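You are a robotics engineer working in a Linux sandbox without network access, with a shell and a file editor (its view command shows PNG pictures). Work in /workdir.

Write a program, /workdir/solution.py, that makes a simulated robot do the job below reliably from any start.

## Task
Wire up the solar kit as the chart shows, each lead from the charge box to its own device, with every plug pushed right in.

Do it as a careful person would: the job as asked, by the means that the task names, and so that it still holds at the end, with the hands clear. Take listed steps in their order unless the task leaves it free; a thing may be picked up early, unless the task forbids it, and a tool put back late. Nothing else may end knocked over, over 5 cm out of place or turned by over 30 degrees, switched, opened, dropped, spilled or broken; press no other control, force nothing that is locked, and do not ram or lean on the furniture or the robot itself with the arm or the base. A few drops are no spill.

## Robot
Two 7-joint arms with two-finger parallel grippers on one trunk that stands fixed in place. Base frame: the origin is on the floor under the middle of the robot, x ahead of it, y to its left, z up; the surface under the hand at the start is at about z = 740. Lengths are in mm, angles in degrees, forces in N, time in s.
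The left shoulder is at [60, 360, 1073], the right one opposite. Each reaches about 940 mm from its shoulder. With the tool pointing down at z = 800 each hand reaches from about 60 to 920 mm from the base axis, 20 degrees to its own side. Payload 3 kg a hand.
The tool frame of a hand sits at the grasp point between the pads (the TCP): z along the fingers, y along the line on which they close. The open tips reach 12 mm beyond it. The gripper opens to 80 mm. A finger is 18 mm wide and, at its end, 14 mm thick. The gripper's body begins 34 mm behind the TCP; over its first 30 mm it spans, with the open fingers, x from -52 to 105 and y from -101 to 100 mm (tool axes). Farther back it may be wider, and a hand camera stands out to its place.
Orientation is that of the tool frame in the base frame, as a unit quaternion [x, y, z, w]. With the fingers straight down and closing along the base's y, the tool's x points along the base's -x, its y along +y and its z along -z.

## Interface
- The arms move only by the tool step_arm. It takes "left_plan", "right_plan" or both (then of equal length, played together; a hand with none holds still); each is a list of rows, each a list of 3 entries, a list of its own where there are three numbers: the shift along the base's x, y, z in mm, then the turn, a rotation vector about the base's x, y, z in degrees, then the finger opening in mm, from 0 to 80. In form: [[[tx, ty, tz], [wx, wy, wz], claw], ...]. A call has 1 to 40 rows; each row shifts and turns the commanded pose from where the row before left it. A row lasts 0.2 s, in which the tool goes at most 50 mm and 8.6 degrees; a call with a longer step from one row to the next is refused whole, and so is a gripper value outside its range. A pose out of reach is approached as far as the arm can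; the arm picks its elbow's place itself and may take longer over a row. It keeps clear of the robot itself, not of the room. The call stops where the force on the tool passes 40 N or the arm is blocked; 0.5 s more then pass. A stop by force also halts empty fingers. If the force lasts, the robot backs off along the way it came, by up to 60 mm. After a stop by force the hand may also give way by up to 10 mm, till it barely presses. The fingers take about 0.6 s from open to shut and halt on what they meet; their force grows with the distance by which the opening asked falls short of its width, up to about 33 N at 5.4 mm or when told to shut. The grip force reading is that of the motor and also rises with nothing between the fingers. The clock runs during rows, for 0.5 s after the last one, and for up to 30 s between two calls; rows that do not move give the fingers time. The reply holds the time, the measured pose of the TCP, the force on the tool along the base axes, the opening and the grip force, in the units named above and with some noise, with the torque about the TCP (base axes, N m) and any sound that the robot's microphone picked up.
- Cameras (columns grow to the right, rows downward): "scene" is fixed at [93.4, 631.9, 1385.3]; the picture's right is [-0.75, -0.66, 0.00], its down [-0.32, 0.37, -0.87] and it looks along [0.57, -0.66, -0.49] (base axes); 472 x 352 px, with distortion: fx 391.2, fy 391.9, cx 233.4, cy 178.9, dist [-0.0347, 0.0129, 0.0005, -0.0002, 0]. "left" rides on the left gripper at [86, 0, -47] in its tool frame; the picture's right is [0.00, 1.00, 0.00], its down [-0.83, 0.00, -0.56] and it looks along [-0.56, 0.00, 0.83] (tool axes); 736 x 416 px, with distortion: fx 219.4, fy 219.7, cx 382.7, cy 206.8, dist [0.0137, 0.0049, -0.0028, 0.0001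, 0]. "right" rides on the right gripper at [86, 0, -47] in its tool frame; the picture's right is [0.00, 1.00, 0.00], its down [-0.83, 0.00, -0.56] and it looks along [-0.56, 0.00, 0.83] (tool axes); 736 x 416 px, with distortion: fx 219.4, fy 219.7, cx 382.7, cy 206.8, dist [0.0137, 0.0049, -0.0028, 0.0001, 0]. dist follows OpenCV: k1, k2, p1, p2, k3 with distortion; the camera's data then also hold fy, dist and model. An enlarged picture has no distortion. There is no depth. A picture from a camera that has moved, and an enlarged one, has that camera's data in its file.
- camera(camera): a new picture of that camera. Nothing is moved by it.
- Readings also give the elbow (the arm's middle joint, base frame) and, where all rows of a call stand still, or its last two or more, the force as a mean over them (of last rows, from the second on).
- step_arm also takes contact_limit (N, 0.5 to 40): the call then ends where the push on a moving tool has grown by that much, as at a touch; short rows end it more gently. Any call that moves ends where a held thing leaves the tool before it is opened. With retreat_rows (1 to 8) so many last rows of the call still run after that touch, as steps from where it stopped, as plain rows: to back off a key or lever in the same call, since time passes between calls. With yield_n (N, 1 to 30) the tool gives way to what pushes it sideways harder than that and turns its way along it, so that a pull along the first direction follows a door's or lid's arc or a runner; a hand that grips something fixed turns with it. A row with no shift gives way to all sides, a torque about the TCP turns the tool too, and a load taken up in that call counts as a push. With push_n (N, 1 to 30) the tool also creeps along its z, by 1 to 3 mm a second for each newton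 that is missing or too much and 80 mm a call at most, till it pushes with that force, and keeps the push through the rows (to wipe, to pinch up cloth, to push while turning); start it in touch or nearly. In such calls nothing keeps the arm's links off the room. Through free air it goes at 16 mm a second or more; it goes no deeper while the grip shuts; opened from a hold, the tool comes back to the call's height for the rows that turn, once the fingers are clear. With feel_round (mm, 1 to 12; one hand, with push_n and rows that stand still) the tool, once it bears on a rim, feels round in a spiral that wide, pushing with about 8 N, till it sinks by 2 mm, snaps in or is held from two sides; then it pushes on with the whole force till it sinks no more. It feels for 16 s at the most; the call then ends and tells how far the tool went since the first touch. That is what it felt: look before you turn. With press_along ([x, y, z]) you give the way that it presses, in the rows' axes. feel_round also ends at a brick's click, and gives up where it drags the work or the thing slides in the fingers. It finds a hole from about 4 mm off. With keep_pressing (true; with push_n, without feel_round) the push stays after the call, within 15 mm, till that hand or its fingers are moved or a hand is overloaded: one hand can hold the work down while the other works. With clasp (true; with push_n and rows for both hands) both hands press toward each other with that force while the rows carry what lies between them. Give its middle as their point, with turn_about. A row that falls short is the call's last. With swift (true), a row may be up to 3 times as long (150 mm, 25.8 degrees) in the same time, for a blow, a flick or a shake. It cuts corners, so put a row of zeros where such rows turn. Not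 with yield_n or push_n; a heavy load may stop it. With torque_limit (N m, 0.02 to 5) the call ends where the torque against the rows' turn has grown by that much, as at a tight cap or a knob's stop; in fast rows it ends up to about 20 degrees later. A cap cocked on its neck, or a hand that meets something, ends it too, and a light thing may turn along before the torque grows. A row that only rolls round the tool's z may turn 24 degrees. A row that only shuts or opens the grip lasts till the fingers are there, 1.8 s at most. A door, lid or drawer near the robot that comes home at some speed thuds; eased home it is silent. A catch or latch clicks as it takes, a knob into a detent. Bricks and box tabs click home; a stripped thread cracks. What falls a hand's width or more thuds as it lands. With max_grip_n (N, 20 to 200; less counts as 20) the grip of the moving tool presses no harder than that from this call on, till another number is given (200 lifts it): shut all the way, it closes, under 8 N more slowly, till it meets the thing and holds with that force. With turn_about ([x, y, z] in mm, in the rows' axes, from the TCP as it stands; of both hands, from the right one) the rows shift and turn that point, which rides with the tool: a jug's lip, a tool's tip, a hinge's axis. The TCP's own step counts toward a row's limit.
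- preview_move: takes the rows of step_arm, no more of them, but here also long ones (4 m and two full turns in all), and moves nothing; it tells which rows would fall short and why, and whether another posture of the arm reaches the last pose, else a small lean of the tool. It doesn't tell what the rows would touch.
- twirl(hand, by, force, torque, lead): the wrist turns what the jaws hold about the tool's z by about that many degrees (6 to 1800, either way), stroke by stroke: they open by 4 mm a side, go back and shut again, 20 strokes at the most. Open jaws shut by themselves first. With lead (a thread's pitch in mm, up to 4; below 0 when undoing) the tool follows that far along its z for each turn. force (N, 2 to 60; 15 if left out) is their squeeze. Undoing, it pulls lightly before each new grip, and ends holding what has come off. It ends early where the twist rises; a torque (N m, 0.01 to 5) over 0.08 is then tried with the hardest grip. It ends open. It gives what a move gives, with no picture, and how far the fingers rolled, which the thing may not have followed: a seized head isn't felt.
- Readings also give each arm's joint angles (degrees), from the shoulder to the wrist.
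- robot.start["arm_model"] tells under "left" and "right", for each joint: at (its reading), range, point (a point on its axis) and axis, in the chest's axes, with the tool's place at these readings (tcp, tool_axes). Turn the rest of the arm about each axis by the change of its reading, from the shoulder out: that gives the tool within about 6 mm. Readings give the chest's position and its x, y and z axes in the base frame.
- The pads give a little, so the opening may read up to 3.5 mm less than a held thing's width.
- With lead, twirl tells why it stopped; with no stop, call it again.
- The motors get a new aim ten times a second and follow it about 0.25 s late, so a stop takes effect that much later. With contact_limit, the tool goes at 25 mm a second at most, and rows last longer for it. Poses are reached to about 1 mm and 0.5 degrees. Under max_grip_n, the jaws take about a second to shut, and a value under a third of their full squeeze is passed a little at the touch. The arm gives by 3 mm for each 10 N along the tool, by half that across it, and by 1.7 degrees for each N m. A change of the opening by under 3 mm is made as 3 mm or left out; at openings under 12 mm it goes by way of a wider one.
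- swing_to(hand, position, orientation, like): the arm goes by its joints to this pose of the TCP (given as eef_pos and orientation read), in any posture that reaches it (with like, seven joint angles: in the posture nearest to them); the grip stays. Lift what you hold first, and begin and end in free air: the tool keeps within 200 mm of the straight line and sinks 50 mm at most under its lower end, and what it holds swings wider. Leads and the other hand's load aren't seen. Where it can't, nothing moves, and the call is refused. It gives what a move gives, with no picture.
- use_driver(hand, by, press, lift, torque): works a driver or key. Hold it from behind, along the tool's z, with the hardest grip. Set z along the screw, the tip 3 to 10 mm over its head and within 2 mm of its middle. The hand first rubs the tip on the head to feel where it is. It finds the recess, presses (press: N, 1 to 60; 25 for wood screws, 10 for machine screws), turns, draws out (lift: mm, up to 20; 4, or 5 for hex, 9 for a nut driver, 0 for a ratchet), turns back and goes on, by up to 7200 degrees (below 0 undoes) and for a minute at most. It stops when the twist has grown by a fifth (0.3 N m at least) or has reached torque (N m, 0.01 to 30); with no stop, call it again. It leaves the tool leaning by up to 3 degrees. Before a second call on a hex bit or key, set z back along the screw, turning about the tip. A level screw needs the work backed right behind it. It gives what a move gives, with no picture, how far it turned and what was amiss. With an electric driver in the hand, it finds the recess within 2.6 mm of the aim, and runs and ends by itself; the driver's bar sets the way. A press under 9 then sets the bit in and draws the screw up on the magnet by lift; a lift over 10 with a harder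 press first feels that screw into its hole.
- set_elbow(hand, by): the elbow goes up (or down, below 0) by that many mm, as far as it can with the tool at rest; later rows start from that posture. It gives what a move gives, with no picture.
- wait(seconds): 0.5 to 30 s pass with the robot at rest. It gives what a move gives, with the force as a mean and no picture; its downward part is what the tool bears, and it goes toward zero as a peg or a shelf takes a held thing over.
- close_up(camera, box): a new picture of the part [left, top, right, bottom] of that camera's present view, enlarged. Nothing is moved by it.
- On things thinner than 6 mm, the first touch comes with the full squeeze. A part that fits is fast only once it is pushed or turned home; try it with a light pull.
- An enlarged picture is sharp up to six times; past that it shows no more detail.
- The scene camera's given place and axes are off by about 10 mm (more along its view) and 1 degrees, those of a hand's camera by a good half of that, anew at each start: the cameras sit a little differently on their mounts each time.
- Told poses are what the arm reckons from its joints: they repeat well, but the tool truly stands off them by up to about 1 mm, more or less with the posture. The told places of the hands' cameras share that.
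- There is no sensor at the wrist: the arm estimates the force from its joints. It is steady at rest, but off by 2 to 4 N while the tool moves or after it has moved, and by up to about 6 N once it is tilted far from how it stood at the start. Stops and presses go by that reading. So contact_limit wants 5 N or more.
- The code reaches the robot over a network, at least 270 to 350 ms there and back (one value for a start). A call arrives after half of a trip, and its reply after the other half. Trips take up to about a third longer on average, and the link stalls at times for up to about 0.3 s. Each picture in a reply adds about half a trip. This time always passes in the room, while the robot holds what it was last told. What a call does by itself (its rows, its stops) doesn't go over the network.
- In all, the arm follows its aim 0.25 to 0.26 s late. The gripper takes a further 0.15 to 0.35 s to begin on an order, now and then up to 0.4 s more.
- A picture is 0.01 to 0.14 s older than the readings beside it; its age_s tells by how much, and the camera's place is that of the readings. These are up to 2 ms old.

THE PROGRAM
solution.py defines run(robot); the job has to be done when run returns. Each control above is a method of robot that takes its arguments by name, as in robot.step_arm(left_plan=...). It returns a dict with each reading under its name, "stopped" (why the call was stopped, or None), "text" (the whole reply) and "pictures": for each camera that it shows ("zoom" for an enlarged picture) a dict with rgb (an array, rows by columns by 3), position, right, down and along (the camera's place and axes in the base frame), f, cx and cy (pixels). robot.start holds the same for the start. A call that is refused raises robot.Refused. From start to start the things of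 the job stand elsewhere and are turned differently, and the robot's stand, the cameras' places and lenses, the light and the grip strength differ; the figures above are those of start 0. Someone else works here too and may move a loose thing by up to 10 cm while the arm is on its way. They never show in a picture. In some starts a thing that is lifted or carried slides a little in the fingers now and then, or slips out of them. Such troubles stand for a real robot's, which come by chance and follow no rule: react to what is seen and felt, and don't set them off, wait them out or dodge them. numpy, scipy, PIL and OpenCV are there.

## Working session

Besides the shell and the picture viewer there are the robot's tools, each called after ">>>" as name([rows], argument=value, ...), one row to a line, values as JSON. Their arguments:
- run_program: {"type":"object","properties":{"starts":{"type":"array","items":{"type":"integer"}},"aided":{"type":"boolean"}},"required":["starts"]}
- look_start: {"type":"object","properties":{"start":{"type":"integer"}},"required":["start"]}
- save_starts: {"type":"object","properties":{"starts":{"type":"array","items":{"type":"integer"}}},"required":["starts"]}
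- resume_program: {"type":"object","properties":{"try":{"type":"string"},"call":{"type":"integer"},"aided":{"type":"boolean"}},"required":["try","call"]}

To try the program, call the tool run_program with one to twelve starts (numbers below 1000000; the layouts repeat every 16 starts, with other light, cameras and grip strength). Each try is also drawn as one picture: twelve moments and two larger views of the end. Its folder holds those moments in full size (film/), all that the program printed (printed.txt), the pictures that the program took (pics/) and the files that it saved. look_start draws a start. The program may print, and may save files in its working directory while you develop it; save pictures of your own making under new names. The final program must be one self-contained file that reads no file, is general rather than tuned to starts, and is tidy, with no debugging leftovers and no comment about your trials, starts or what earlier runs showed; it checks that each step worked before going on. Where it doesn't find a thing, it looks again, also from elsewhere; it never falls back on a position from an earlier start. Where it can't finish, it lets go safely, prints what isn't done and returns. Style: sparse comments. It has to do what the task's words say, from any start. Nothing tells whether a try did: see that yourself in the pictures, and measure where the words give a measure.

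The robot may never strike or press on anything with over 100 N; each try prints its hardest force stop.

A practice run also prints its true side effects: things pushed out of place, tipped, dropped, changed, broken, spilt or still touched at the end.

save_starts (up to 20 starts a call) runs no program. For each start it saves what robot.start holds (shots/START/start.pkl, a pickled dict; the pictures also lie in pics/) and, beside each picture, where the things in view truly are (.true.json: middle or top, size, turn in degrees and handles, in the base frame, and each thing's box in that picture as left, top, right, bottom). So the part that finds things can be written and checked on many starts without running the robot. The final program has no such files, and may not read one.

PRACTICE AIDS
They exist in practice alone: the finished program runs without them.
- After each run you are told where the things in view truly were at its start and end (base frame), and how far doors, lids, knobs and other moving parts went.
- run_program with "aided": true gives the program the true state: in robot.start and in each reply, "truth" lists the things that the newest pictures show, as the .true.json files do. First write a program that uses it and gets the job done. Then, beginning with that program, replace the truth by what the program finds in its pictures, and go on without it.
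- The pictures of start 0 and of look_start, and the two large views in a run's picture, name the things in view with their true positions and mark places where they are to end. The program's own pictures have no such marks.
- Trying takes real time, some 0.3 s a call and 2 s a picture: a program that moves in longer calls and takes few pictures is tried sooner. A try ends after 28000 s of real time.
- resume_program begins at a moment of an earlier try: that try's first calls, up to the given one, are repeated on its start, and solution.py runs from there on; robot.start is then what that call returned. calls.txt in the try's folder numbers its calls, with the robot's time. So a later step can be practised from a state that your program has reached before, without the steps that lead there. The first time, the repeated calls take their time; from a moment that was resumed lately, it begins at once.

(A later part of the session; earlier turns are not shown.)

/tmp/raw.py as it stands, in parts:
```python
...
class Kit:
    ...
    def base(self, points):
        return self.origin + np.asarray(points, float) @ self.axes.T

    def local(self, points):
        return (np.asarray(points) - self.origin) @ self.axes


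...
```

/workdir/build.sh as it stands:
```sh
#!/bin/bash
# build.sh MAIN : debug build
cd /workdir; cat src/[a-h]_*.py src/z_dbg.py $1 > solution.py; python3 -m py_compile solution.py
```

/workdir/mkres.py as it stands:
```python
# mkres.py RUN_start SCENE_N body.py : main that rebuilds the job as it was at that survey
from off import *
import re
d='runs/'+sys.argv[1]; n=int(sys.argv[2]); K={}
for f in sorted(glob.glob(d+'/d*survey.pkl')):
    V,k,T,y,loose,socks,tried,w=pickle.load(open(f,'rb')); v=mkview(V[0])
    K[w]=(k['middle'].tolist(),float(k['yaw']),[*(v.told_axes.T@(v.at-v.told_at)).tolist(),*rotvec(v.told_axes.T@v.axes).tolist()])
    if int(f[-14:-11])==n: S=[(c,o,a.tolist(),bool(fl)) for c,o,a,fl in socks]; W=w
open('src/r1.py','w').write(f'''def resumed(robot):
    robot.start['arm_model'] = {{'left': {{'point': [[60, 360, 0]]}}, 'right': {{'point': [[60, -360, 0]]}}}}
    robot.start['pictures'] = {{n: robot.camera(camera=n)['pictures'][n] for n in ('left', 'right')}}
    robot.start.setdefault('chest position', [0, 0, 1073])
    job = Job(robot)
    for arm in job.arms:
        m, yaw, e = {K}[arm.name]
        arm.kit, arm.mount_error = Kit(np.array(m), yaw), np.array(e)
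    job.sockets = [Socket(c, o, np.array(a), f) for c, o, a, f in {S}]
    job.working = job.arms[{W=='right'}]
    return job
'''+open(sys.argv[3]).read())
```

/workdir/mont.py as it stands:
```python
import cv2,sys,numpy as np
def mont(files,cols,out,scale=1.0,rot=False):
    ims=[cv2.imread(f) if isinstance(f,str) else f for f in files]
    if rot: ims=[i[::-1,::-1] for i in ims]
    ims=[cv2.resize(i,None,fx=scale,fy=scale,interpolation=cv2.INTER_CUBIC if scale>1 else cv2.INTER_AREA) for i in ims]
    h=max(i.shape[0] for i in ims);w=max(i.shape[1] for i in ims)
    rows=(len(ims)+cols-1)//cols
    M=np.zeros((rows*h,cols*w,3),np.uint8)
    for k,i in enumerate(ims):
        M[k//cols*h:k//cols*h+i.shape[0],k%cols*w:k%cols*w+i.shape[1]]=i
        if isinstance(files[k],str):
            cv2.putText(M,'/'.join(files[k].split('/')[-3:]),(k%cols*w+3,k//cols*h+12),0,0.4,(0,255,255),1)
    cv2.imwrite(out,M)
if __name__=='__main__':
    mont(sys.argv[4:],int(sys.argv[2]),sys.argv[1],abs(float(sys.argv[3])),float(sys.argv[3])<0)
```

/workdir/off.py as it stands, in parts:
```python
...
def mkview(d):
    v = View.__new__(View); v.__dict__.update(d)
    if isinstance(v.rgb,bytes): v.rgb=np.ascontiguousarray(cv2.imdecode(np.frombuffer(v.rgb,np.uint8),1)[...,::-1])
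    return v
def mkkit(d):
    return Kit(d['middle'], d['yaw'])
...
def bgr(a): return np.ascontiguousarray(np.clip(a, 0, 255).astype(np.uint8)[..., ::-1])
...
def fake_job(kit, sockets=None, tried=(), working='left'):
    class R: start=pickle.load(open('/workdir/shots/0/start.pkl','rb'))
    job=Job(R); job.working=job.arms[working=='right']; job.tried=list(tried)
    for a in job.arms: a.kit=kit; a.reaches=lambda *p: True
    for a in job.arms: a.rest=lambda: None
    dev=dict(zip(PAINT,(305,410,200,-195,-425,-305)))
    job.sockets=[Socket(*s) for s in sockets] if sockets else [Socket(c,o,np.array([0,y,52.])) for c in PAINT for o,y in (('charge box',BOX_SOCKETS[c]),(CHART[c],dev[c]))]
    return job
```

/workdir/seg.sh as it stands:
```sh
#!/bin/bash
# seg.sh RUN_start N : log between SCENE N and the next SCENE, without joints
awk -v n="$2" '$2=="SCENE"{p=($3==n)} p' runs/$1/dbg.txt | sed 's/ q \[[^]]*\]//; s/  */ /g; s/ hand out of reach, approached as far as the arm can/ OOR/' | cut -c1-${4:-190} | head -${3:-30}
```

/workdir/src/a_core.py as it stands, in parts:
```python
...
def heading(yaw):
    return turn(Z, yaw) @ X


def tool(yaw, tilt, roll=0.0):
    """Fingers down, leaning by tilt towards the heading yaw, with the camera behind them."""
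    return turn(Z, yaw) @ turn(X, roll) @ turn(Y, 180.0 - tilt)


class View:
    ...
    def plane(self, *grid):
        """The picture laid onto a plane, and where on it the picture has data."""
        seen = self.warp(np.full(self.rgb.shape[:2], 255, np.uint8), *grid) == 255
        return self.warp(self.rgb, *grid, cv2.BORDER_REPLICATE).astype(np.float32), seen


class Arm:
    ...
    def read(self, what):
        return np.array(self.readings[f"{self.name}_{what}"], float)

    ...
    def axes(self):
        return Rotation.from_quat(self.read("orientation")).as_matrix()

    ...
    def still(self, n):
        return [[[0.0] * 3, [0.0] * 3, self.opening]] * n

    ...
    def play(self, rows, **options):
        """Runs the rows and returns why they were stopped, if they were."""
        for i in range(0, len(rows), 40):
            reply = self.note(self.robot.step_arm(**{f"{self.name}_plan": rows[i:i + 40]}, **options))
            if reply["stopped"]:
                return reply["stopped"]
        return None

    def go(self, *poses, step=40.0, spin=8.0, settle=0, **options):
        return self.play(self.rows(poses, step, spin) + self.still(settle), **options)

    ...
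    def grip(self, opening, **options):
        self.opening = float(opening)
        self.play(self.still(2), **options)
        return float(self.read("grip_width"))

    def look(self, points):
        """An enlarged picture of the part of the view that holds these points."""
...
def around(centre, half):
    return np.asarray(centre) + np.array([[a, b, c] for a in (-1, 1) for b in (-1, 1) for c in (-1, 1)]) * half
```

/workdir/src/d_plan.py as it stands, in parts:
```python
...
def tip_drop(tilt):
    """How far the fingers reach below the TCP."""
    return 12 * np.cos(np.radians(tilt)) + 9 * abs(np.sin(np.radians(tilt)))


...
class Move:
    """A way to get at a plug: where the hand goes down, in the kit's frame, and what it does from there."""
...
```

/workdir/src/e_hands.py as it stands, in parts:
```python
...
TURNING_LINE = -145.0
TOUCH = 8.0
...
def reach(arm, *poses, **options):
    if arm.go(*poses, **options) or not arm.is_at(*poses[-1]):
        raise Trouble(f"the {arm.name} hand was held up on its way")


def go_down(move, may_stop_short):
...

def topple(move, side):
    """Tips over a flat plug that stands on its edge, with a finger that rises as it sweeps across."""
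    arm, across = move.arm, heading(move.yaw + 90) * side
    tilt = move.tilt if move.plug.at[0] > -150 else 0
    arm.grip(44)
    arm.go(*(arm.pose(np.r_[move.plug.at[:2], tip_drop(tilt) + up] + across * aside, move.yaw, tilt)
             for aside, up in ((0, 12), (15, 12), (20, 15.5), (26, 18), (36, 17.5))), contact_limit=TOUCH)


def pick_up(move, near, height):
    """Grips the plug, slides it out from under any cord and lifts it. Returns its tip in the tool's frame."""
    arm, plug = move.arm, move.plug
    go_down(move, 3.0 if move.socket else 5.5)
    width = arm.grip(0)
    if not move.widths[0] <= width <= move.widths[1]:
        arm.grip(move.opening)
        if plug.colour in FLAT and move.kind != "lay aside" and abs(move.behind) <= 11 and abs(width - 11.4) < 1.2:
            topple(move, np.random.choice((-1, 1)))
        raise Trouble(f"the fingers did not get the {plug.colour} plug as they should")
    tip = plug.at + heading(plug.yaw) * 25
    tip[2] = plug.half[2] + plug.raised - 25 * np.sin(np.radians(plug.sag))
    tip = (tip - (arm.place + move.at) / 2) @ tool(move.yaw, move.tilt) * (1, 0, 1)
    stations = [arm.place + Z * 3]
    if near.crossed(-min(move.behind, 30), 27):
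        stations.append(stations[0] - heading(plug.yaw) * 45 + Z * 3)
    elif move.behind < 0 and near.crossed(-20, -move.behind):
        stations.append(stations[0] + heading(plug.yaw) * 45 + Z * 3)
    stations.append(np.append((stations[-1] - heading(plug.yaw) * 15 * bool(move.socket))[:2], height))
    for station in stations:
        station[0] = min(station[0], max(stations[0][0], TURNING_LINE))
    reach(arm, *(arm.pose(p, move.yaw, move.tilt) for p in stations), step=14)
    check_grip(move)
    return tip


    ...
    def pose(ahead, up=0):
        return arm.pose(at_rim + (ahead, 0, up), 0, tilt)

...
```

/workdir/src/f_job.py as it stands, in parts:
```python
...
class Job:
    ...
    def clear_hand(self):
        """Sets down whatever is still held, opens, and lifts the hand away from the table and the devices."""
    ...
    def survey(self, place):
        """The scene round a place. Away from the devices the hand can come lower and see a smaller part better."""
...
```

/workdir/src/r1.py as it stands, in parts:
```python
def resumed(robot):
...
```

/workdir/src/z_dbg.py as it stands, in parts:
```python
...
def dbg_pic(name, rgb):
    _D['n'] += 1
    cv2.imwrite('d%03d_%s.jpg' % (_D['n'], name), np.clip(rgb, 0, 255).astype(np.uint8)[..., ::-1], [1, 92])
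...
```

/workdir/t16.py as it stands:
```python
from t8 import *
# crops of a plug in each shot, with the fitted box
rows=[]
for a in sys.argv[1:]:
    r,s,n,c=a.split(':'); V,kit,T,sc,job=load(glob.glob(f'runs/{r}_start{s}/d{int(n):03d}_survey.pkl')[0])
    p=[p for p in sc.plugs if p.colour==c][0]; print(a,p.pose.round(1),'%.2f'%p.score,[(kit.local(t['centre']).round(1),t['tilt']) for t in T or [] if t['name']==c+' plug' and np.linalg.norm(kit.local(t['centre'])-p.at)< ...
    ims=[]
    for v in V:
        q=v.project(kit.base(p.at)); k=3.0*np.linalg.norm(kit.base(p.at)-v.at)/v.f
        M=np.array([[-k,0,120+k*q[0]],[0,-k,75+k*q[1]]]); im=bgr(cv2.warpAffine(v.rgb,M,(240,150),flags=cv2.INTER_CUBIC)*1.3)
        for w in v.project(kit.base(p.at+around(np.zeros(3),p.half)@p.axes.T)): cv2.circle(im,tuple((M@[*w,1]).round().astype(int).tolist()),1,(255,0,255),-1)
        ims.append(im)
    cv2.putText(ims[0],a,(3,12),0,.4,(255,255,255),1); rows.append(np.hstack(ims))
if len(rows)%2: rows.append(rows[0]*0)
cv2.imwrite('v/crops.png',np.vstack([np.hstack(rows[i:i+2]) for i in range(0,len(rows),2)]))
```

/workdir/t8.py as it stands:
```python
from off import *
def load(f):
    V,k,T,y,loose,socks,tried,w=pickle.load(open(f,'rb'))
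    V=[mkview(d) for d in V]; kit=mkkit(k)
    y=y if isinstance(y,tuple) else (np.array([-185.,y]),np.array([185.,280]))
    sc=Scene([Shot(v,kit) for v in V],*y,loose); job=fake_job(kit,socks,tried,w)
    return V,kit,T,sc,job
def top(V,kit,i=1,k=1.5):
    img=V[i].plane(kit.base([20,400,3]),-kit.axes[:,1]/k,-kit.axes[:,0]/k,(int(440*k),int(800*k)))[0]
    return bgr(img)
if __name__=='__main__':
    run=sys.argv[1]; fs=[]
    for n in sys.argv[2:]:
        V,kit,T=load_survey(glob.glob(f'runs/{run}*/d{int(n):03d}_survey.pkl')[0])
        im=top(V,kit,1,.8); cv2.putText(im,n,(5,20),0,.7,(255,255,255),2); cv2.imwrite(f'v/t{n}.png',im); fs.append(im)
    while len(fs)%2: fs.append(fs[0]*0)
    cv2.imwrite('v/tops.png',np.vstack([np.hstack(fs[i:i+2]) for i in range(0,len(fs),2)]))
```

```bash
cd /workdir && cp -r src old/src_020; python3 brief.py '020_start*' s; cat t20.py
```

```text
020_start80 Ogre Oyel Oblu #4 L bla l(-167,112|-114)b-28 c9 >-181,96,0 Obla #6 D whi r(-55,-80|0) c10 Owhi #8 D red l(-57,50|0) c13 Ored @-190,540 Pred Pred Pwhi Pwhi #19 L bla r(-220,-636|-19)b-28 c7 !!770s the fingers did not get the black plug #20 L bla r(-242,-654|-81)b-28 c9 >-217,-635,-105 Pbla #23 P bla r(-248,-86|104) c1 cha no lean0 OK4 Pblu Pblu Pyel #31 L yel l(-397,116|-115)b28 c4 >-292,75,-105 Pyel #34 P gre r(-342,-627|-75) c0 lan lean0 OK0 Pgre  

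020_start81 Oyel Ogre #3 L bla r(-196,-8|10)b-28 c7 >-181,-12,60 Obla #5 D red r(-50,143|0) c9 Ored #7 L blu l(-104,-16|280)b-28 c10 >-145,-36,90 Oblu Owhi @-190,540 #11 L whi l(-241,651|88)b-28 c7 >-193,628,75 Pwhi #14 P whi l(-248,75|-107) c1 cha no lean0 OK4 Pblu Pblu Pred Pred Pbla #26 L bla r(-324,-127|90)b65 c8 >-277,-58,75 #27 P bla r(-273,-66|76) c1 cha lean0 OK0 Pgre #31 L gre r(-329,-39|62)b-28 c6 >-370,-37,105 Pgre Pyel Pyel  

020_start82 Oyel Ogre Obla Ored Oblu !!334s something lies under the fingers #6 L blu r(-175,-55|82)b-28 c8 >-241,-24,90 Oblu Owhi @-190,540 Pwhi Pwhi Pblu #16 L blu r(-294,-101|108)b28 c5 >-259,-71,90 Pblu Pred Pred Pbla Pbla Pgre Pgre Pyel Pyel  

020_start85 Ogre Oblu Obla #4 L yel r(-222,-189|83)b0 c7 >-277,-132,0 Oyel #6 D red l(-58,51|0) c10 Ored #8 L whi r(-99,-145|51)b28 c10 >-205,-120,0 Owhi @-190,540 Pwhi #13 L whi l(-249,57|-110)b0 c5 >-229,33,-90 Pwhi Pred Pred #20 L yel l(-380,612|73)b0 c4 >-408,628,105 Pyel Pyel Pbla Pbla Pblu Pblu Pgre #35 P gre r(-402,-88|93) c1 cha !!1174s the right hand was held up on its way Pgre  

020_start88 Oyel Ogre Ored Obla Oblu Owhi STRAY green #8 L gre r(-270,-10|88)b-28 c6 >-193,-36,60 Ogre @-190,540 Pwhi Pwhi Pblu Pblu Pbla Pbla Pred Pred Pgre #29 L gre r(-421,-60|84)b0 c4 >-400,-32,120 Pgre #32 P yel l(-341,626|76) c1 pan lean0 OK0 Pyel  

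020_start91 Oyel Ogre Oblu Obla #5 D whi r(-58,-121|0) c7 Owhi #7 D red l(-72,71|0) c7 Ored @-190,540 Pred Pred Pwhi Pwhi #18 P bla r(-191,-626|-77) c3 rad lean0 OK0 Pbla Pblu Pblu #26 P gre r(-341,-629|-75) c0 lan lean0 OK0 #28 P gre r(-407,-88|94) c0 cha lean0 OK0 Pyel Pyel  

020_start92 Oyel Ogre Obla Owhi #5 D red l(-73,149|0) c8 Ored #7 L yel r(-175,-40|97)b0 c11 >-253,-48,-45 Oblu !!455s something lies under the fingers Oblu !!474s something lies under the fingers #10 L blu r(-204,-48|59)b65 c17 >-229,12,105 Oblu STRAY yellow Oyel @-190,-540 Pblu Pblu Pred Pred Pwhi Pwhi Pbla Pbla Pgre #33 L gre r(-408,-52|85)b-28 c6 >-376,-39,105 Pgre Pyel Pyel  

020_start94 Oyel Oblu Ogre Obla #5 D whi r(-81,-72|0) c8 #6 D red r(-55,120|0) c9 Ored #8 L whi r(-140,-59|101)b0 c10 >-145,24,15 Owhi @-190,540 Pwhi Pwhi Pred Pred #19 P bla r(-193,-623|-78) c3 rad lean0 OK0 Pbla Pgre Pgre Pblu Pblu Pyel Pyel  

020_start95 Oyel Ogre Oblu #4 D red r(-51,144|0) c10 Ored #6 L bla r(-100,-68|66)b-28 c12 !!360s the fingers did not get the black plug #7 D whi r(-82,23|0) c10 Obla !!406s something lies under the fingers #9 D bla r(-75,-34|0) c9 Obla Owhi @-190,540 Pwhi Pwhi Pbla Pbla Pred Pred Pblu Pblu Pgre Pgre Pyel Pyel  

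020_start98 Oyel Ogre Obla Ored Oblu Owhi @-190,540 #8 P whi l(-207,605|85) c2 lam lean0 OK0 #10 L whi l(-237,79|-128)b28 c6 >-217,11,-105 Pwhi Pblu Pblu Pred Pred Pbla Pbla #25 P gre r(-341,-629|-74) c0 lan lean0 OK0 Pgre #29 P yel l(-341,628|73) c4 pan lean0 OK0 Pyel  

020_start104 Oyel Ogre Ored Obla Oblu Owhi @-190,540 Pwhi Pwhi Pblu Pblu #16 P bla l(-337,-257|-88) c2 cha !!673s the fingers did not get the black plug @-346,-68 #18 L bla r(-357,-90|66)b28 c4 >-386,-41,105 #19 P bla r(-382,-55|73) c5 cha !!750s the fingers did not get the black plug #20 L bla r(-396,-43|69)b0 c4 >-424,2,105 #21 L bla r(-423,-4|75)b0 c6 >-424,17,105 #22 P bla r(-424,-4|75) c6 cha !!859s the fingers did not get the black plug #23 P bla r(-407,-9|73) c1 cha !!896s the fingers did not get the black plug #24 L bla r(-421,9|72)b-8 c4 >-436,12,105 #25 P bla r(-435,1|80) c3 cha !!970s the fingers did not get the black plug #26 L bla r(-454,2|92)b0 c4 >-436,18,120 Pred Pred Pgre Pgre #35 P yel l(-341,627|76) c2 pan lean0 OK0 Pyel #43 L bla r(-384,-522|-68)b0 c4 >-363,-527,-105 Pbla #46 L bla r(-435,19|109)b0 c4 >-268,58,105 #47 P bla r(-268,52|82) c1 cha no OK4  

020_start111 Ogre Oyel Oblu #4 D red r(-52,170|0) c10 Ored Obla !!364s something lies under the fingers #7 L bla r(-100,-69|61)b-28 c11 !!389s the fingers did not get the black plug #8 D whi r(-83,15|0) c12 Obla Owhi @-190,540 Pwhi Pwhi Pbla Pbla Pred Pred Pblu Pblu Pyel Pyel Pgre Pgre  

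from off import *
ims=[]
for f in sorted(glob.glob(f'runs/{sys.argv[1]}/d*final.pkl')):
    V,k,T,S=pickle.load(open(f,'rb')); v=mkview(V[0]); ims.append(bgr(v.rgb)[::-1,::-1][60:330])
cv2.imwrite('v/final.png',np.vstack([np.hstack(ims[i:i+2]) for i in range(0,len(ims),2)]))
```

```bash
cd /workdir && cat > t26.py <<'E'
from off import *
rows=[]
for d in sorted(glob.glob(f'runs/{sys.argv[1]}'),key=lambda d:int(d.split('start')[1])):
    tiles={}
    for f in sorted(glob.glob(d+'/d*final.pkl'))[-4:]:
        V,k,T,S=pickle.load(open(f,'rb')); v=mkview(V[0]); kit=mkkit(k); eye=kit.local(v.at)
        for c,o,at,fl in S:
            if c=='blue' and eye[1]<0 and (o=='charge box')==(eye[1]>-150):
                s=2.0
                im=bgr(v.plane(kit.base(at+(14,36,6)),-kit.axes[:,1]/s,-kit.axes[:,0]/s,(int(66*s),int(72*s)))[0])
                for x in (-1,-31): cv2.line(im,(0,int((14-x)*s)),(40,int((14-x)*s)),(255,0,255),1)
                tiles[o]=im
    im=np.hstack([tiles['charge box'],tiles['fan']]); cv2.putText(im,d.split('start')[1],(3,125),0,.5,(255,255,255),2); rows.append(im)
while len(rows)%4: rows.append(rows[0]*0)
cv2.imwrite('v/final.png',np.vstack([np.hstack(rows[i:i+4]) for i in range(0,len(rows),4)]))
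E
python3 t26.py '0[12][80]_start[6-9]?' ; cp v/final.png v/f1.png; python3 t26.py '020_start1??'; python3 -c "
import cv2,numpy as np
cv2.imwrite('/workdir/v/final.png',np.vstack([cv2.imread('/workdir/v/f1.png'),cv2.imread('/workdir/v/final.png')]))"; grep -a 'SCENE' runs/020_start104/dbg.txt | grep -ao 'SCENE [0-9]*\|bla([^)]*)[^ ]*' | tr '\n' ' ' | cut -c1-1500; echo; ./seg.sh 020_start104 19 9 150;  python3 t16.py 020:104:16:black 020:104:19:black 020:104:20:black 020:104:22:black 020:104:23:black 020:104:25:black 020:104:46:black 020:104:47:black
```

```text
SCENE 1 bla(-61 10 6|-90) bla(-95 9 7|-94) SCENE 2 bla(-94 9 7|-92) bla(-61 10 6|-88) SCENE 3 bla(-77 17 7|6) bla(-86 -3 6|-14) SCENE 4 bla(-72 2 7|-15) bla(-134 -83 6|-25) SCENE 5 bla(-344 -67 7|74) bla(-342 -145 6|98)?0.43/0.24 SCENE 6 bla(-342 -69 7|64)?0.45/0.06 bla(-341 -149 6|94)?0.43/0.18 SCENE 7 bla(-345 -68 9|73)?0.55/0.22 SCENE 8 SCENE 10 bla(-344 -68 6|73)?0.48/0.15 SCENE 12 SCENE 14 bla(-343 -66 7|74) bla(-329 -252 6|166)?0.53/0.21 SCENE 16 bla(-342 -67 9|61)?0.55/0.21 bla(-337 -265 6|-88)?0.49/0.05 SCENE 17 bla(-346 -68 8|58) SCENE 18 bla(-346 -65 6|66) SCENE 19 bla(-380 -48 6|73) SCENE 20 bla(-396 -43 6|69) SCENE 21 bla(-423 -4 8|75)?0.53/0.32 SCENE 22 bla(-422 4 8|75)?0.55/0.29 SCENE 23 bla(-405 -2 6|73) SCENE 24 bla(-423 1 8|72) SCENE 25 bla(-434 9 6|80)?0.53/0.22 SCENE 26 bla(-453 2 8|92) SCENE 27 SCENE 29 bla(-435 19 7|113) SCENE 31 bla(-384 -522 6|-68) SCENE 33 bla(-435 19 8|111) SCENE 35 SCENE 37 bla(-435 19 7|111) SCENE 43 bla(-384 -523 6|-68) SCENE 44 bla(-364 -526 6|-103) SCENE 46 bla(-435 19 8|109) SCENE 47 bla(-267 60 7|82) 

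730 SCENE 19 at -379,-67 found 4 of 8 cpu 32 red(-332 67 9|-94) yel(-408 82 7|-94) gre(-323 -63 7|81) bla(-380 -48 6|73)
730 MOVE plug in black right [-382. -55.2 16. ] yaw 73 tilt 28 open 27 behind 8 cost 4.6 charge box
737 mv r [-381.7 -54.9 114.6] y73 t17.9 w 27.2 F [-2 -1 0] 
739 mv r [-381.4 -55.3 40. ] y73 t28.1 w 27.2 F [-2 0 1] 
742 mv r [-382.2 -55.2 16.2] y73 t28.1 w 27.2 F [-1 0 2] 
743 mv r [-382.2 -55.3 16.2] y73 t28.1 w 11.2 F [-1 0 2] 
745 mv r [-382.2 -55.3 16.2] y73 t28.1 w 27.2 F [-1 0 2] 
746 mv r [-382.2 -55.3 16.2] y73 t28.1 w 44.2 F [-1 0 2] 
750 mv r [-414.1 -37.8 29.5] y73 t-0.1 w 44.2 F [0 0 0] 
020:104:16:black [-342.1  -67.3    8.5   61.4   -7.2    8.1] 0.55 []
020:104:19:black [-379.7  -47.6    5.9   72.8    0.     0.1] 0.67 []
020:104:20:black [-396.4  -43.2    6.2   69.4   -1.4    0.4] 0.64 []
020:104:22:black [-421.9    3.7    7.5   75.3   -1.4    1. ] 0.55 []
020:104:23:black [-405.2   -1.9    6.3   73.9   -0.9    1.4] 0.57 []
020:104:25:black [-434.1    9.1    6.    80.3    0.1    0.3] 0.53 []
020:104:46:black [-435.2   19.4    7.9  109.2   -7.    -2.4] 0.63 []
020:104:47:black [-266.5   59.9    6.6   81.7   -3.    -0.1] 0.76 []
```

View /workdir/v/final.png

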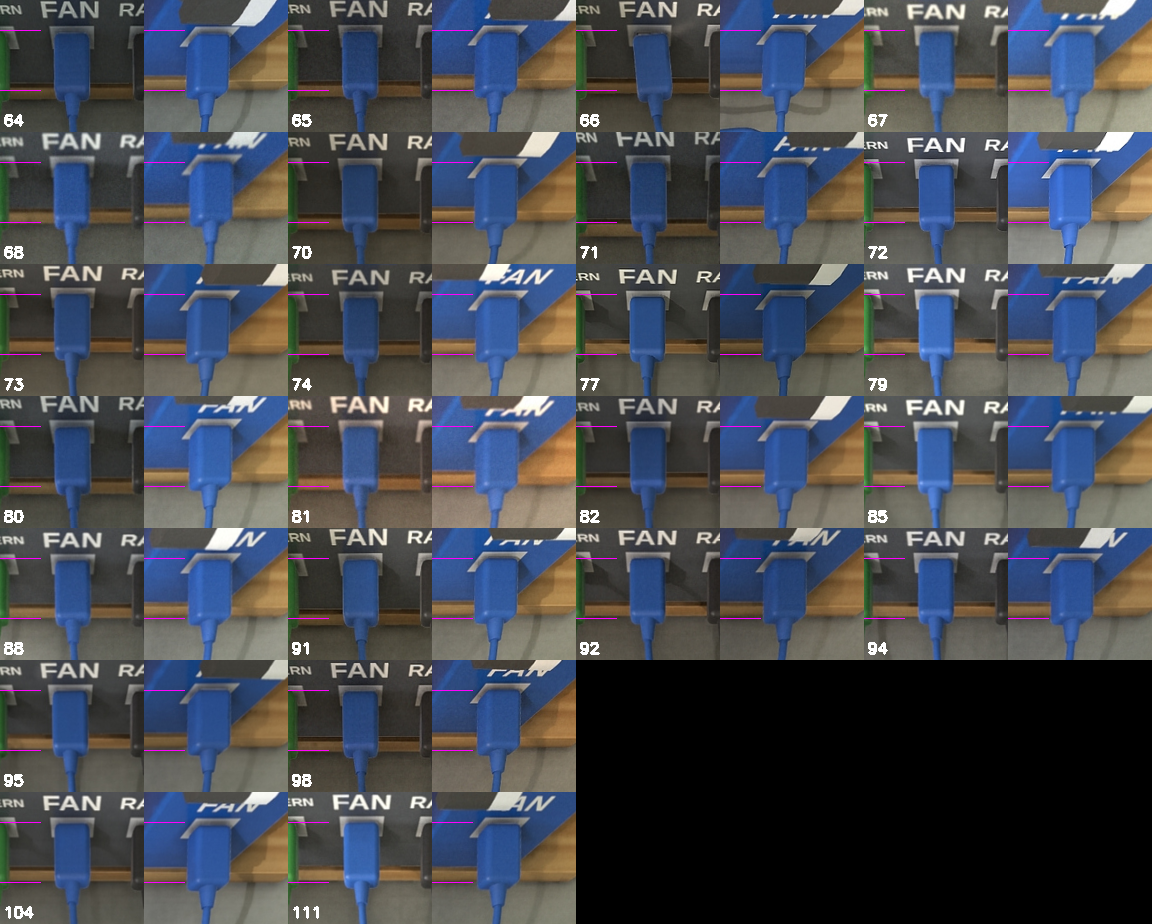

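View /workdir/v/crops.png

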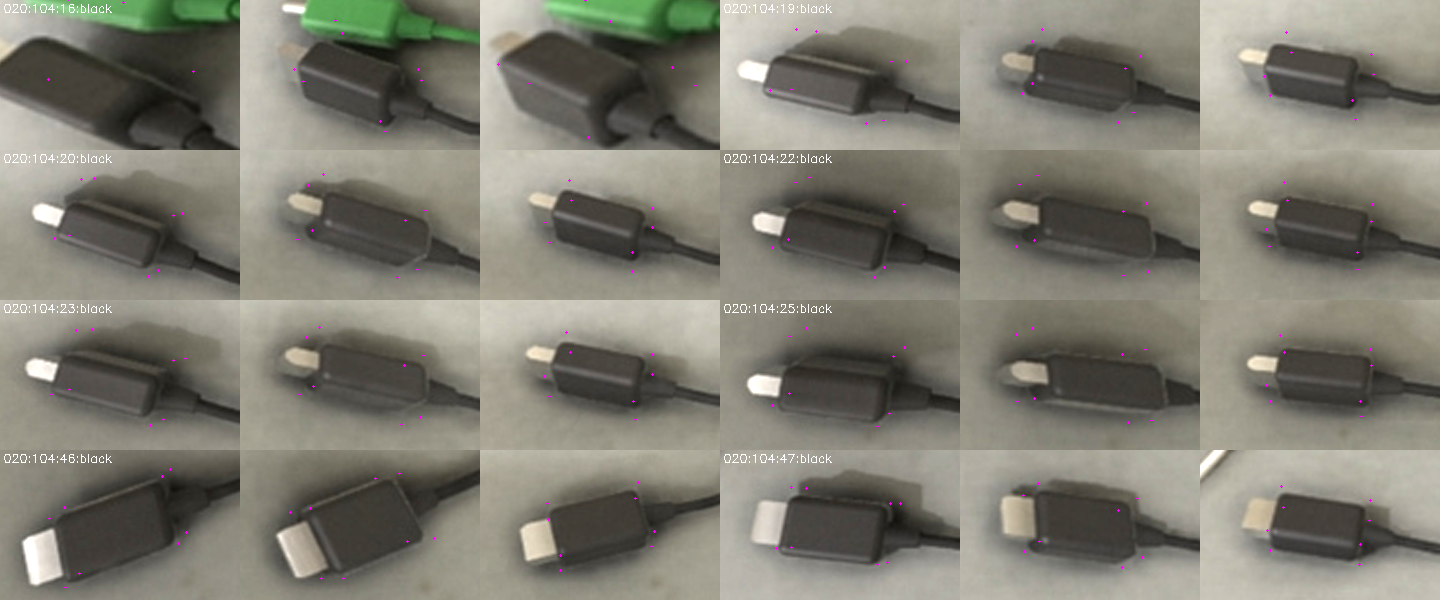

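```bash
cd /workdir; cat > src/x9.py <<'E'
def run(robot):
    job = resumed(robot)
    arm = job.working
    place = (-380, -48)
    for side, path in ((1, ((15, 12), (20, 15.5), (26, 18), (36, 17.5), (36, 30))),
                       (-1, ((15, 12), (20, 15.5), (26, 18), (36, 17.5), (36, 30))),
                       (1, ((15, 11), (19, 16), (25, 20.5), (33, 19.5), (39, 14.5), (39, 30))),
                       (-1, ((15, 11), (19, 16), (25, 20.5), (33, 19.5), (39, 14.5), (39, 30)))):
        scene = job.survey(place)
        plug = max((p for p in scene.plugs if p.colour == 'black'), key=lambda p: p.score)
        move = Move('lay aside', plug, np.array([*plug.at[:2], 16.]), plug.yaw, 0, 30, 0, arm=arm)
        go_down(move, 5)
        w = arm.grip(0)
        print('width', w)
        arm.grip(44)
        if w > 14:
            job.clear_hand()
            break
        at = arm.place * (1, 1, 0) + Z * 12
        for a, z in path:
            arm.go(arm.pose(at + heading(move.yaw + 90) * side * a + Z * z, move.yaw, 0), contact_limit=TOUCH)
            dbg_pic('up', arm.look(around(arm.kit.base(at), (35, 35, 20))).rgb)
        job.clear_hand()
E
python3 mkres.py 020_start104 19 src/x9.py && ./build.sh src/r1.py; awk '$2>=728 && $2<=738' runs/020_start104/calls.txt
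```

```text
298 729.7 s step_arm
299 730.1 s close_up
300 732.6 s preview_move
301 736.7 s step_arm
```

>>> resume_program(try="020_start104", call=298, aided=true)

```text
start 104: the program ran to its end; ended at 858 s after 82 calls; force stops 0; side effects: none; picture: runs/021_start104/film.png
truly, at the start (base frame, mm): yellow lead middle [571.0, -316.0, 743.0]; yellow plug middle [495.0, -180.0, 747.0], turned 23.0 degrees; yellow plug middle [526.0, -167.0, 747.0], turned 23.0 degrees; red lead middle [623.0, 208.0, 744.0]; red plug middle [640.0, 52.0, 748.0], turned -171.0 degrees; red plug middle [669.0, 61.0, 747.0], turned -168.0 degrees; white lead middle [673.0, -329.0, 743.0]; white plug middle [630.0, -182.0, 747.0], turned 14.0 degrees; white plug middle [663.0, -174.0, 747.0], turned 14.0 degrees; green lead middle [542.0, 68.0, 744.0]; green plug middle [435.0, -46.0, 747.0], turned 143.0 degrees; green plug middle [463.0, -66.0, 747.0], turned 143.0 degrees; black lead middle [640.0, 135.0, 743.0]; black plug middle [625.0, -20.0, 746.0], turned -180.0 degrees; black plug middle [659.0, -19.0, 746.0], turned -179.0 degrees; blue lead middle [638.0, -240.0, 742.0]
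truly, at the end (base frame, mm): yellow lead middle [326.0, 331.0, 743.0]; yellow plug middle [380.0, 604.0, 749.0], turned -15.0 degrees; yellow plug middle [312.0, 51.0, 747.0], turned 176.0 degrees; red lead middle [393.0, 311.0, 744.0]; red plug middle [387.0, 36.0, 749.0], turned 177.0 degrees; red plug middle [453.0, 583.0, 747.0], turned -11.0 degrees; white lead middle [562.0, 97.0, 758.0]; white plug middle [705.0, 170.0, 792.0], turned -90.0 degrees; white plug middle [705.0, -10.0, 792.0], turned -90.0 degrees; green lead middle [385.0, -371.0, 743.0]; green plug middle [396.0, -94.0, 747.0], turned -9.0 degrees; black lead middle [325.0, -356.0, 746.0]; black plug middle [324.0, -78.0, 748.0], turned -13.0 degrees; black plug middle [358.0, -633.0, 746.0], turned -159.0 degrees; blue lead middle [594.0, -271.0, 758.0]; blue plug middle [704.0, -90.0, 793.0], turned -90.0 degrees
width 11.2
width 11.2
width 11.2
width 17.2
```

```bash
cd /workdir && python3 mont.py v/m.png 5 0.36 $(ls runs/021_start104/d*_up.jpg)
```

```text
(no output)
```

View /workdir/v/m.png

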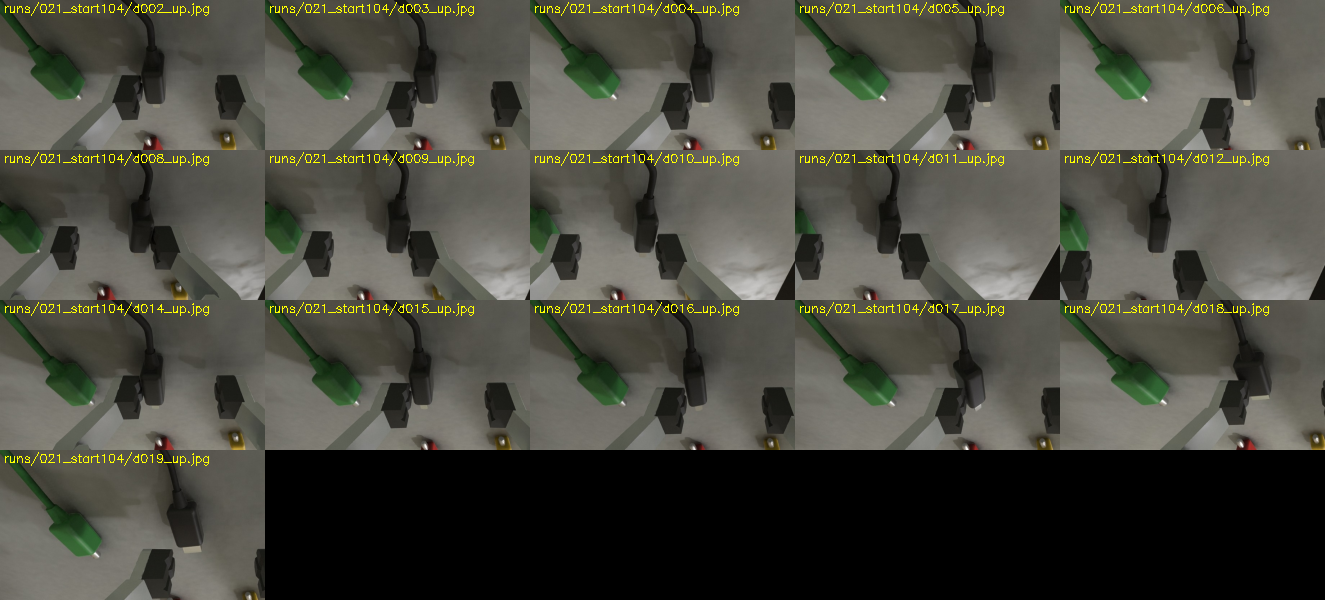

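```bash
cd /workdir && python3 - <<'E'
import re
s=open('src/e_hands.py').read()
a=s.index('def topple'); b=s.index('def pick_up')
s=s[:a]+'''def topple(move, side):
    """Rolls over a flat plug that stands on its edge, with the shut fingers pressed lightly on its top."""
    arm, tilt = move.arm, move.tilt if move.plug.at[0] > TURNING_LINE else 0
    above, on_top = (arm.pose([*move.plug.at[:2], tip_drop(tilt) + z], move.yaw, tilt) for z in (30, 17))
    reach(arm, above, step=8, settle=1)
    arm.grip(0)
    arm.go(on_top, step=2, contact_limit=TOUCH)
    across = heading(arm.kit.yaw + move.yaw + 90) * side * 1.5
    arm.play(arm.still(2) + [[across.tolist(), [0.0] * 3, 0.0]] * 20, push_n=6, press_along=[0, 0, -1])


'''+s[b:]
open('src/e_hands.py','w').write(s)
E
cat > src/x9.py <<'E'
def run(robot):
    job = resumed(robot)
    arm = job.working
    place = PLACE
    for side in (SIDE, -SIDE, SIDE):
        scene = job.survey(place)
        plug = max((p for p in scene.plugs if p.colour == 'black'), key=lambda p: p.score)
        move = Move('lay aside', plug, np.array([*plug.at[:2], 16.]), plug.yaw, 0, 27, 0, arm=arm)
        go_down(move, 5)
        w = arm.grip(0)
        print('width', w, plug.pose.round())
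        arm.grip(27)
        if w < 14:
            topple(move, side)
            print('end', arm.place.round(), arm.read('ft_force'))
        job.clear_hand()
        if w > 14:
            break
E
cp src/x9.py /tmp/x9.py; cat > mk9.sh <<'E'
sed "s/PLACE/$3/; s/SIDE/$4/g" /tmp/x9.py > src/x9.py; python3 mkres.py $1 $2 src/x9.py && ./build.sh src/r1.py
E
bash mk9.sh 020_start104 19 '(-380, -48)' '(1)'
```

```text
(no output)
```

>>> resume_program(try="020_start104", call=298, aided=true)

```text
start 104: the program ran to its end; ended at 843 s after 50 calls; force stops 0; side effects: none; picture: runs/022_start104/film.png
truly, at the start (base frame, mm): yellow lead middle [571.0, -316.0, 743.0]; yellow plug middle [495.0, -180.0, 747.0], turned 23.0 degrees; yellow plug middle [526.0, -167.0, 747.0], turned 23.0 degrees; red lead middle [623.0, 208.0, 744.0]; red plug middle [640.0, 52.0, 748.0], turned -171.0 degrees; red plug middle [669.0, 61.0, 747.0], turned -168.0 degrees; white lead middle [673.0, -329.0, 743.0]; white plug middle [630.0, -182.0, 747.0], turned 14.0 degrees; white plug middle [663.0, -174.0, 747.0], turned 14.0 degrees; green lead middle [542.0, 68.0, 744.0]; green plug middle [435.0, -46.0, 747.0], turned 143.0 degrees; green plug middle [463.0, -66.0, 747.0], turned 143.0 degrees; black lead middle [640.0, 135.0, 743.0]; black plug middle [625.0, -20.0, 746.0], turned -180.0 degrees; black plug middle [659.0, -19.0, 746.0], turned -179.0 degrees; blue lead middle [638.0, -240.0, 742.0]
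truly, at the end (base frame, mm): yellow lead middle [326.0, 331.0, 743.0]; yellow plug middle [380.0, 604.0, 749.0], turned -15.0 degrees; yellow plug middle [312.0, 51.0, 747.0], turned 176.0 degrees; red lead middle [393.0, 311.0, 744.0]; red plug middle [387.0, 36.0, 749.0], turned 177.0 degrees; red plug middle [453.0, 583.0, 747.0], turned -11.0 degrees; white lead middle [562.0, 97.0, 758.0]; white plug middle [705.0, 170.0, 792.0], turned -90.0 degrees; white plug middle [705.0, -10.0, 792.0], turned -90.0 degrees; green lead middle [385.0, -371.0, 743.0]; green plug middle [396.0, -94.0, 747.0], turned -9.0 degrees; black lead middle [338.0, -351.0, 751.0]; black plug middle [320.0, -71.0, 749.0], turned 1.0 degrees; black plug middle [366.0, -634.0, 749.0], turned -175.0 degrees; blue lead middle [594.0, -271.0, 758.0]; blue plug middle [704.0, -90.0, 793.0], turned -90.0 degrees
width 11.2 [-379.  -47.    6.   74.   -0.    3.]
end [-407.  -38.   31.] [ 2.9 -2.   6.1]
width 11.2 [-405.  -40.    6.   66.   -2.    0.]
end [-377.  -52.   31.] [-2.3  2.6  2.7]
width 11.2 [-375.  -52.    7.   63.   -3.    1.]
end [-399.  -38.   31.] [ 3.2 -1.5  7.4]
```

```bash
cd /workdir && python3 - <<'E'
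s=open('src/e_hands.py').read()
a=s.index('def topple'); b=s.index('def pick_up')
s=s[:a]+'''def topple(move, side):
    """Rolls over a flat plug that stands on its edge: the shut fingers lean, bear on its far top edge and draw it along."""
    arm, tilt = move.arm, move.tilt if move.plug.at[0] > TURNING_LINE else 0
    yaw = arm.kit.yaw + move.yaw
    across, R = heading(yaw + 90) * side, tool(yaw, tilt, -22 * side)
    on_top = arm.kit.base([*(move.at + heading(move.plug.yaw) * move.behind)[:2], tip_drop(tilt) + 16]) + across * 7
    reach(arm, (arm.at + Z * 32, arm.axes), (on_top + Z * 16, R), step=8, spin=5, settle=1)
    arm.grip(0)
    arm.go((on_top, R), step=2, contact_limit=TOUCH)
    arm.play(arm.still(2) + [[(across * 1.5).tolist(), [0.0] * 3, 0.0]] * 20, push_n=6, press_along=[0, 0, -1])


'''+s[b:]
open('src/e_hands.py','w').write(s)
E
bash mk9.sh 020_start104 19 '(-380, -48)' '(1)'
```

```text
(no output)
```

>>> resume_program(try="020_start104", call=298, aided=true)

```text
start 104: the program ran to its end; ended at 797 s after 31 calls; force stops 0; side effects: none; picture: runs/023_start104/film.png
truly, at the start (base frame, mm): yellow lead middle [571.0, -316.0, 743.0]; yellow plug middle [495.0, -180.0, 747.0], turned 23.0 degrees; yellow plug middle [526.0, -167.0, 747.0], turned 23.0 degrees; red lead middle [623.0, 208.0, 744.0]; red plug middle [640.0, 52.0, 748.0], turned -171.0 degrees; red plug middle [669.0, 61.0, 747.0], turned -168.0 degrees; white lead middle [673.0, -329.0, 743.0]; white plug middle [630.0, -182.0, 747.0], turned 14.0 degrees; white plug middle [663.0, -174.0, 747.0], turned 14.0 degrees; green lead middle [542.0, 68.0, 744.0]; green plug middle [435.0, -46.0, 747.0], turned 143.0 degrees; green plug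 middle [463.0, -66.0, 747.0], turned 143.0 degrees; black lead middle [640.0, 135.0, 743.0]; black plug middle [625.0, -20.0, 746.0], turned -180.0 degrees; black plug middle [659.0, -19.0, 746.0], turned -179.0 degrees; blue lead middle [638.0, -240.0, 742.0]
truly, at the end (base frame, mm): yellow lead middle [326.0, 331.0, 743.0]; yellow plug middle [380.0, 604.0, 749.0], turned -15.0 degrees; yellow plug middle [312.0, 51.0, 747.0], turned 176.0 degrees; red lead middle [393.0, 311.0, 744.0]; red plug middle [387.0, 36.0, 749.0], turned 177.0 degrees; red plug middle [453.0, 583.0, 747.0], turned -11.0 degrees; white lead middle [562.0, 97.0, 758.0]; white plug middle [705.0, 170.0, 792.0], turned -90.0 degrees; white plug middle [705.0, -10.0, 792.0], turned -90.0 degrees; green lead middle [385.0, -371.0, 743.0]; green plug middle [396.0, -94.0, 747.0], turned -9.0 degrees; black lead middle [326.0, -356.0, 746.0]; black plug middle [327.0, -78.0, 748.0], turned -15.0 degrees; black plug middle [358.0, -633.0, 746.0], turned -159.0 degrees; blue lead middle [594.0, -271.0, 758.0]; blue plug middle [704.0, -90.0, 793.0], turned -90.0 degrees
width 11.2 [-379.  -47.    6.   74.    0.    2.]
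end [-414.  -36.   24.] [-0.9  1.7  1.9]
width 17.2 [-392.  -47.    6.   75.   -2.   -0.]
```

```bash
cd /workdir && grep -a ' mv ' runs/023_start104/dbg.txt | sed 's/ q \[[^]]*\]//' | sed -n 7,14p | cut -c1-150; bash mk9.sh 020_start104 19 '(-380, -48)' '(-1)'
```

```text
752   mv r [-378.9  -46.5   15.7] y74 t-0.2 w 11.2 F [0 2 0] 
753   mv r [-378.9  -46.5   15.7] y74 t-0.2 w 27.2 F [0 2 0] 
756   mv r [-387.   -44.6   44.4] y74 t-0.0 w 27.2 F [-1  2  2] 
758   mv r [-387.   -44.8   44.4] y74 t-0.0 w 0.0 F [0 2 2] 
761   mv r [-385.8  -44.7   31.2] y74 t0.1 w 0.0 F [-1  1  1] stopped in row 9 (right hand): TOUCH
766   mv r [-414.1  -36.5   23.8] y74 t0.2 w 0.0 F [-1  2  2] 
769   mv r [-421.6  -33.4  170.4] y74 t0.2 w 0.0 F [0 1 2] 
772   mv r [-316.2 -132.6  168. ] y0 t-21.0 w 80.0 F [0 0 0] 
```

>>> resume_program(try="020_start104", call=298, aided=true)

```text
start 104: the program ran to its end; ended at 798 s after 30 calls; force stops 0; side effects: none; picture: runs/024_start104/film.png
truly, at the start (base frame, mm): yellow lead middle [571.0, -316.0, 743.0]; yellow plug middle [495.0, -180.0, 747.0], turned 23.0 degrees; yellow plug middle [526.0, -167.0, 747.0], turned 23.0 degrees; red lead middle [623.0, 208.0, 744.0]; red plug middle [640.0, 52.0, 748.0], turned -171.0 degrees; red plug middle [669.0, 61.0, 747.0], turned -168.0 degrees; white lead middle [673.0, -329.0, 743.0]; white plug middle [630.0, -182.0, 747.0], turned 14.0 degrees; white plug middle [663.0, -174.0, 747.0], turned 14.0 degrees; green lead middle [542.0, 68.0, 744.0]; green plug middle [435.0, -46.0, 747.0], turned 143.0 degrees; green plug middle [463.0, -66.0, 747.0], turned 143.0 degrees; black lead middle [640.0, 135.0, 743.0]; black plug middle [625.0, -20.0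, 746.0], turned -180.0 degrees; black plug middle [659.0, -19.0, 746.0], turned -179.0 degrees; blue lead middle [638.0, -240.0, 742.0]
truly, at the end (base frame, mm): yellow lead middle [326.0, 331.0, 743.0]; yellow plug middle [380.0, 604.0, 749.0], turned -15.0 degrees; yellow plug middle [312.0, 51.0, 747.0], turned 176.0 degrees; red lead middle [393.0, 311.0, 744.0]; red plug middle [387.0, 36.0, 749.0], turned 177.0 degrees; red plug middle [453.0, 583.0, 747.0], turned -11.0 degrees; white lead middle [562.0, 97.0, 758.0]; white plug middle [705.0, 170.0, 792.0], turned -90.0 degrees; white plug middle [705.0, -10.0, 792.0], turned -90.0 degrees; green lead middle [385.0, -371.0, 743.0]; green plug middle [396.0, -94.0, 747.0], turned -9.0 degrees; black lead middle [364.0, -359.0, 747.0]; black plug middle [355.0, -78.0, 749.0], turned -172.0 degrees; blue lead middle [594.0, -271.0, 758.0]; blue plug middle [704.0, -90.0, 793.0], turned -90.0 degrees; blue plug middle [704.0, -455.0, 791.0], turned -91.0 degrees
width 11.2 [-380.  -47.    7.   73.   -1.    3.]
end [-344.  -58.   20.] [-0.7  0.1  3.4]
width 17.2 [-364.  -47.    6.   98.    0.   -0.]
```

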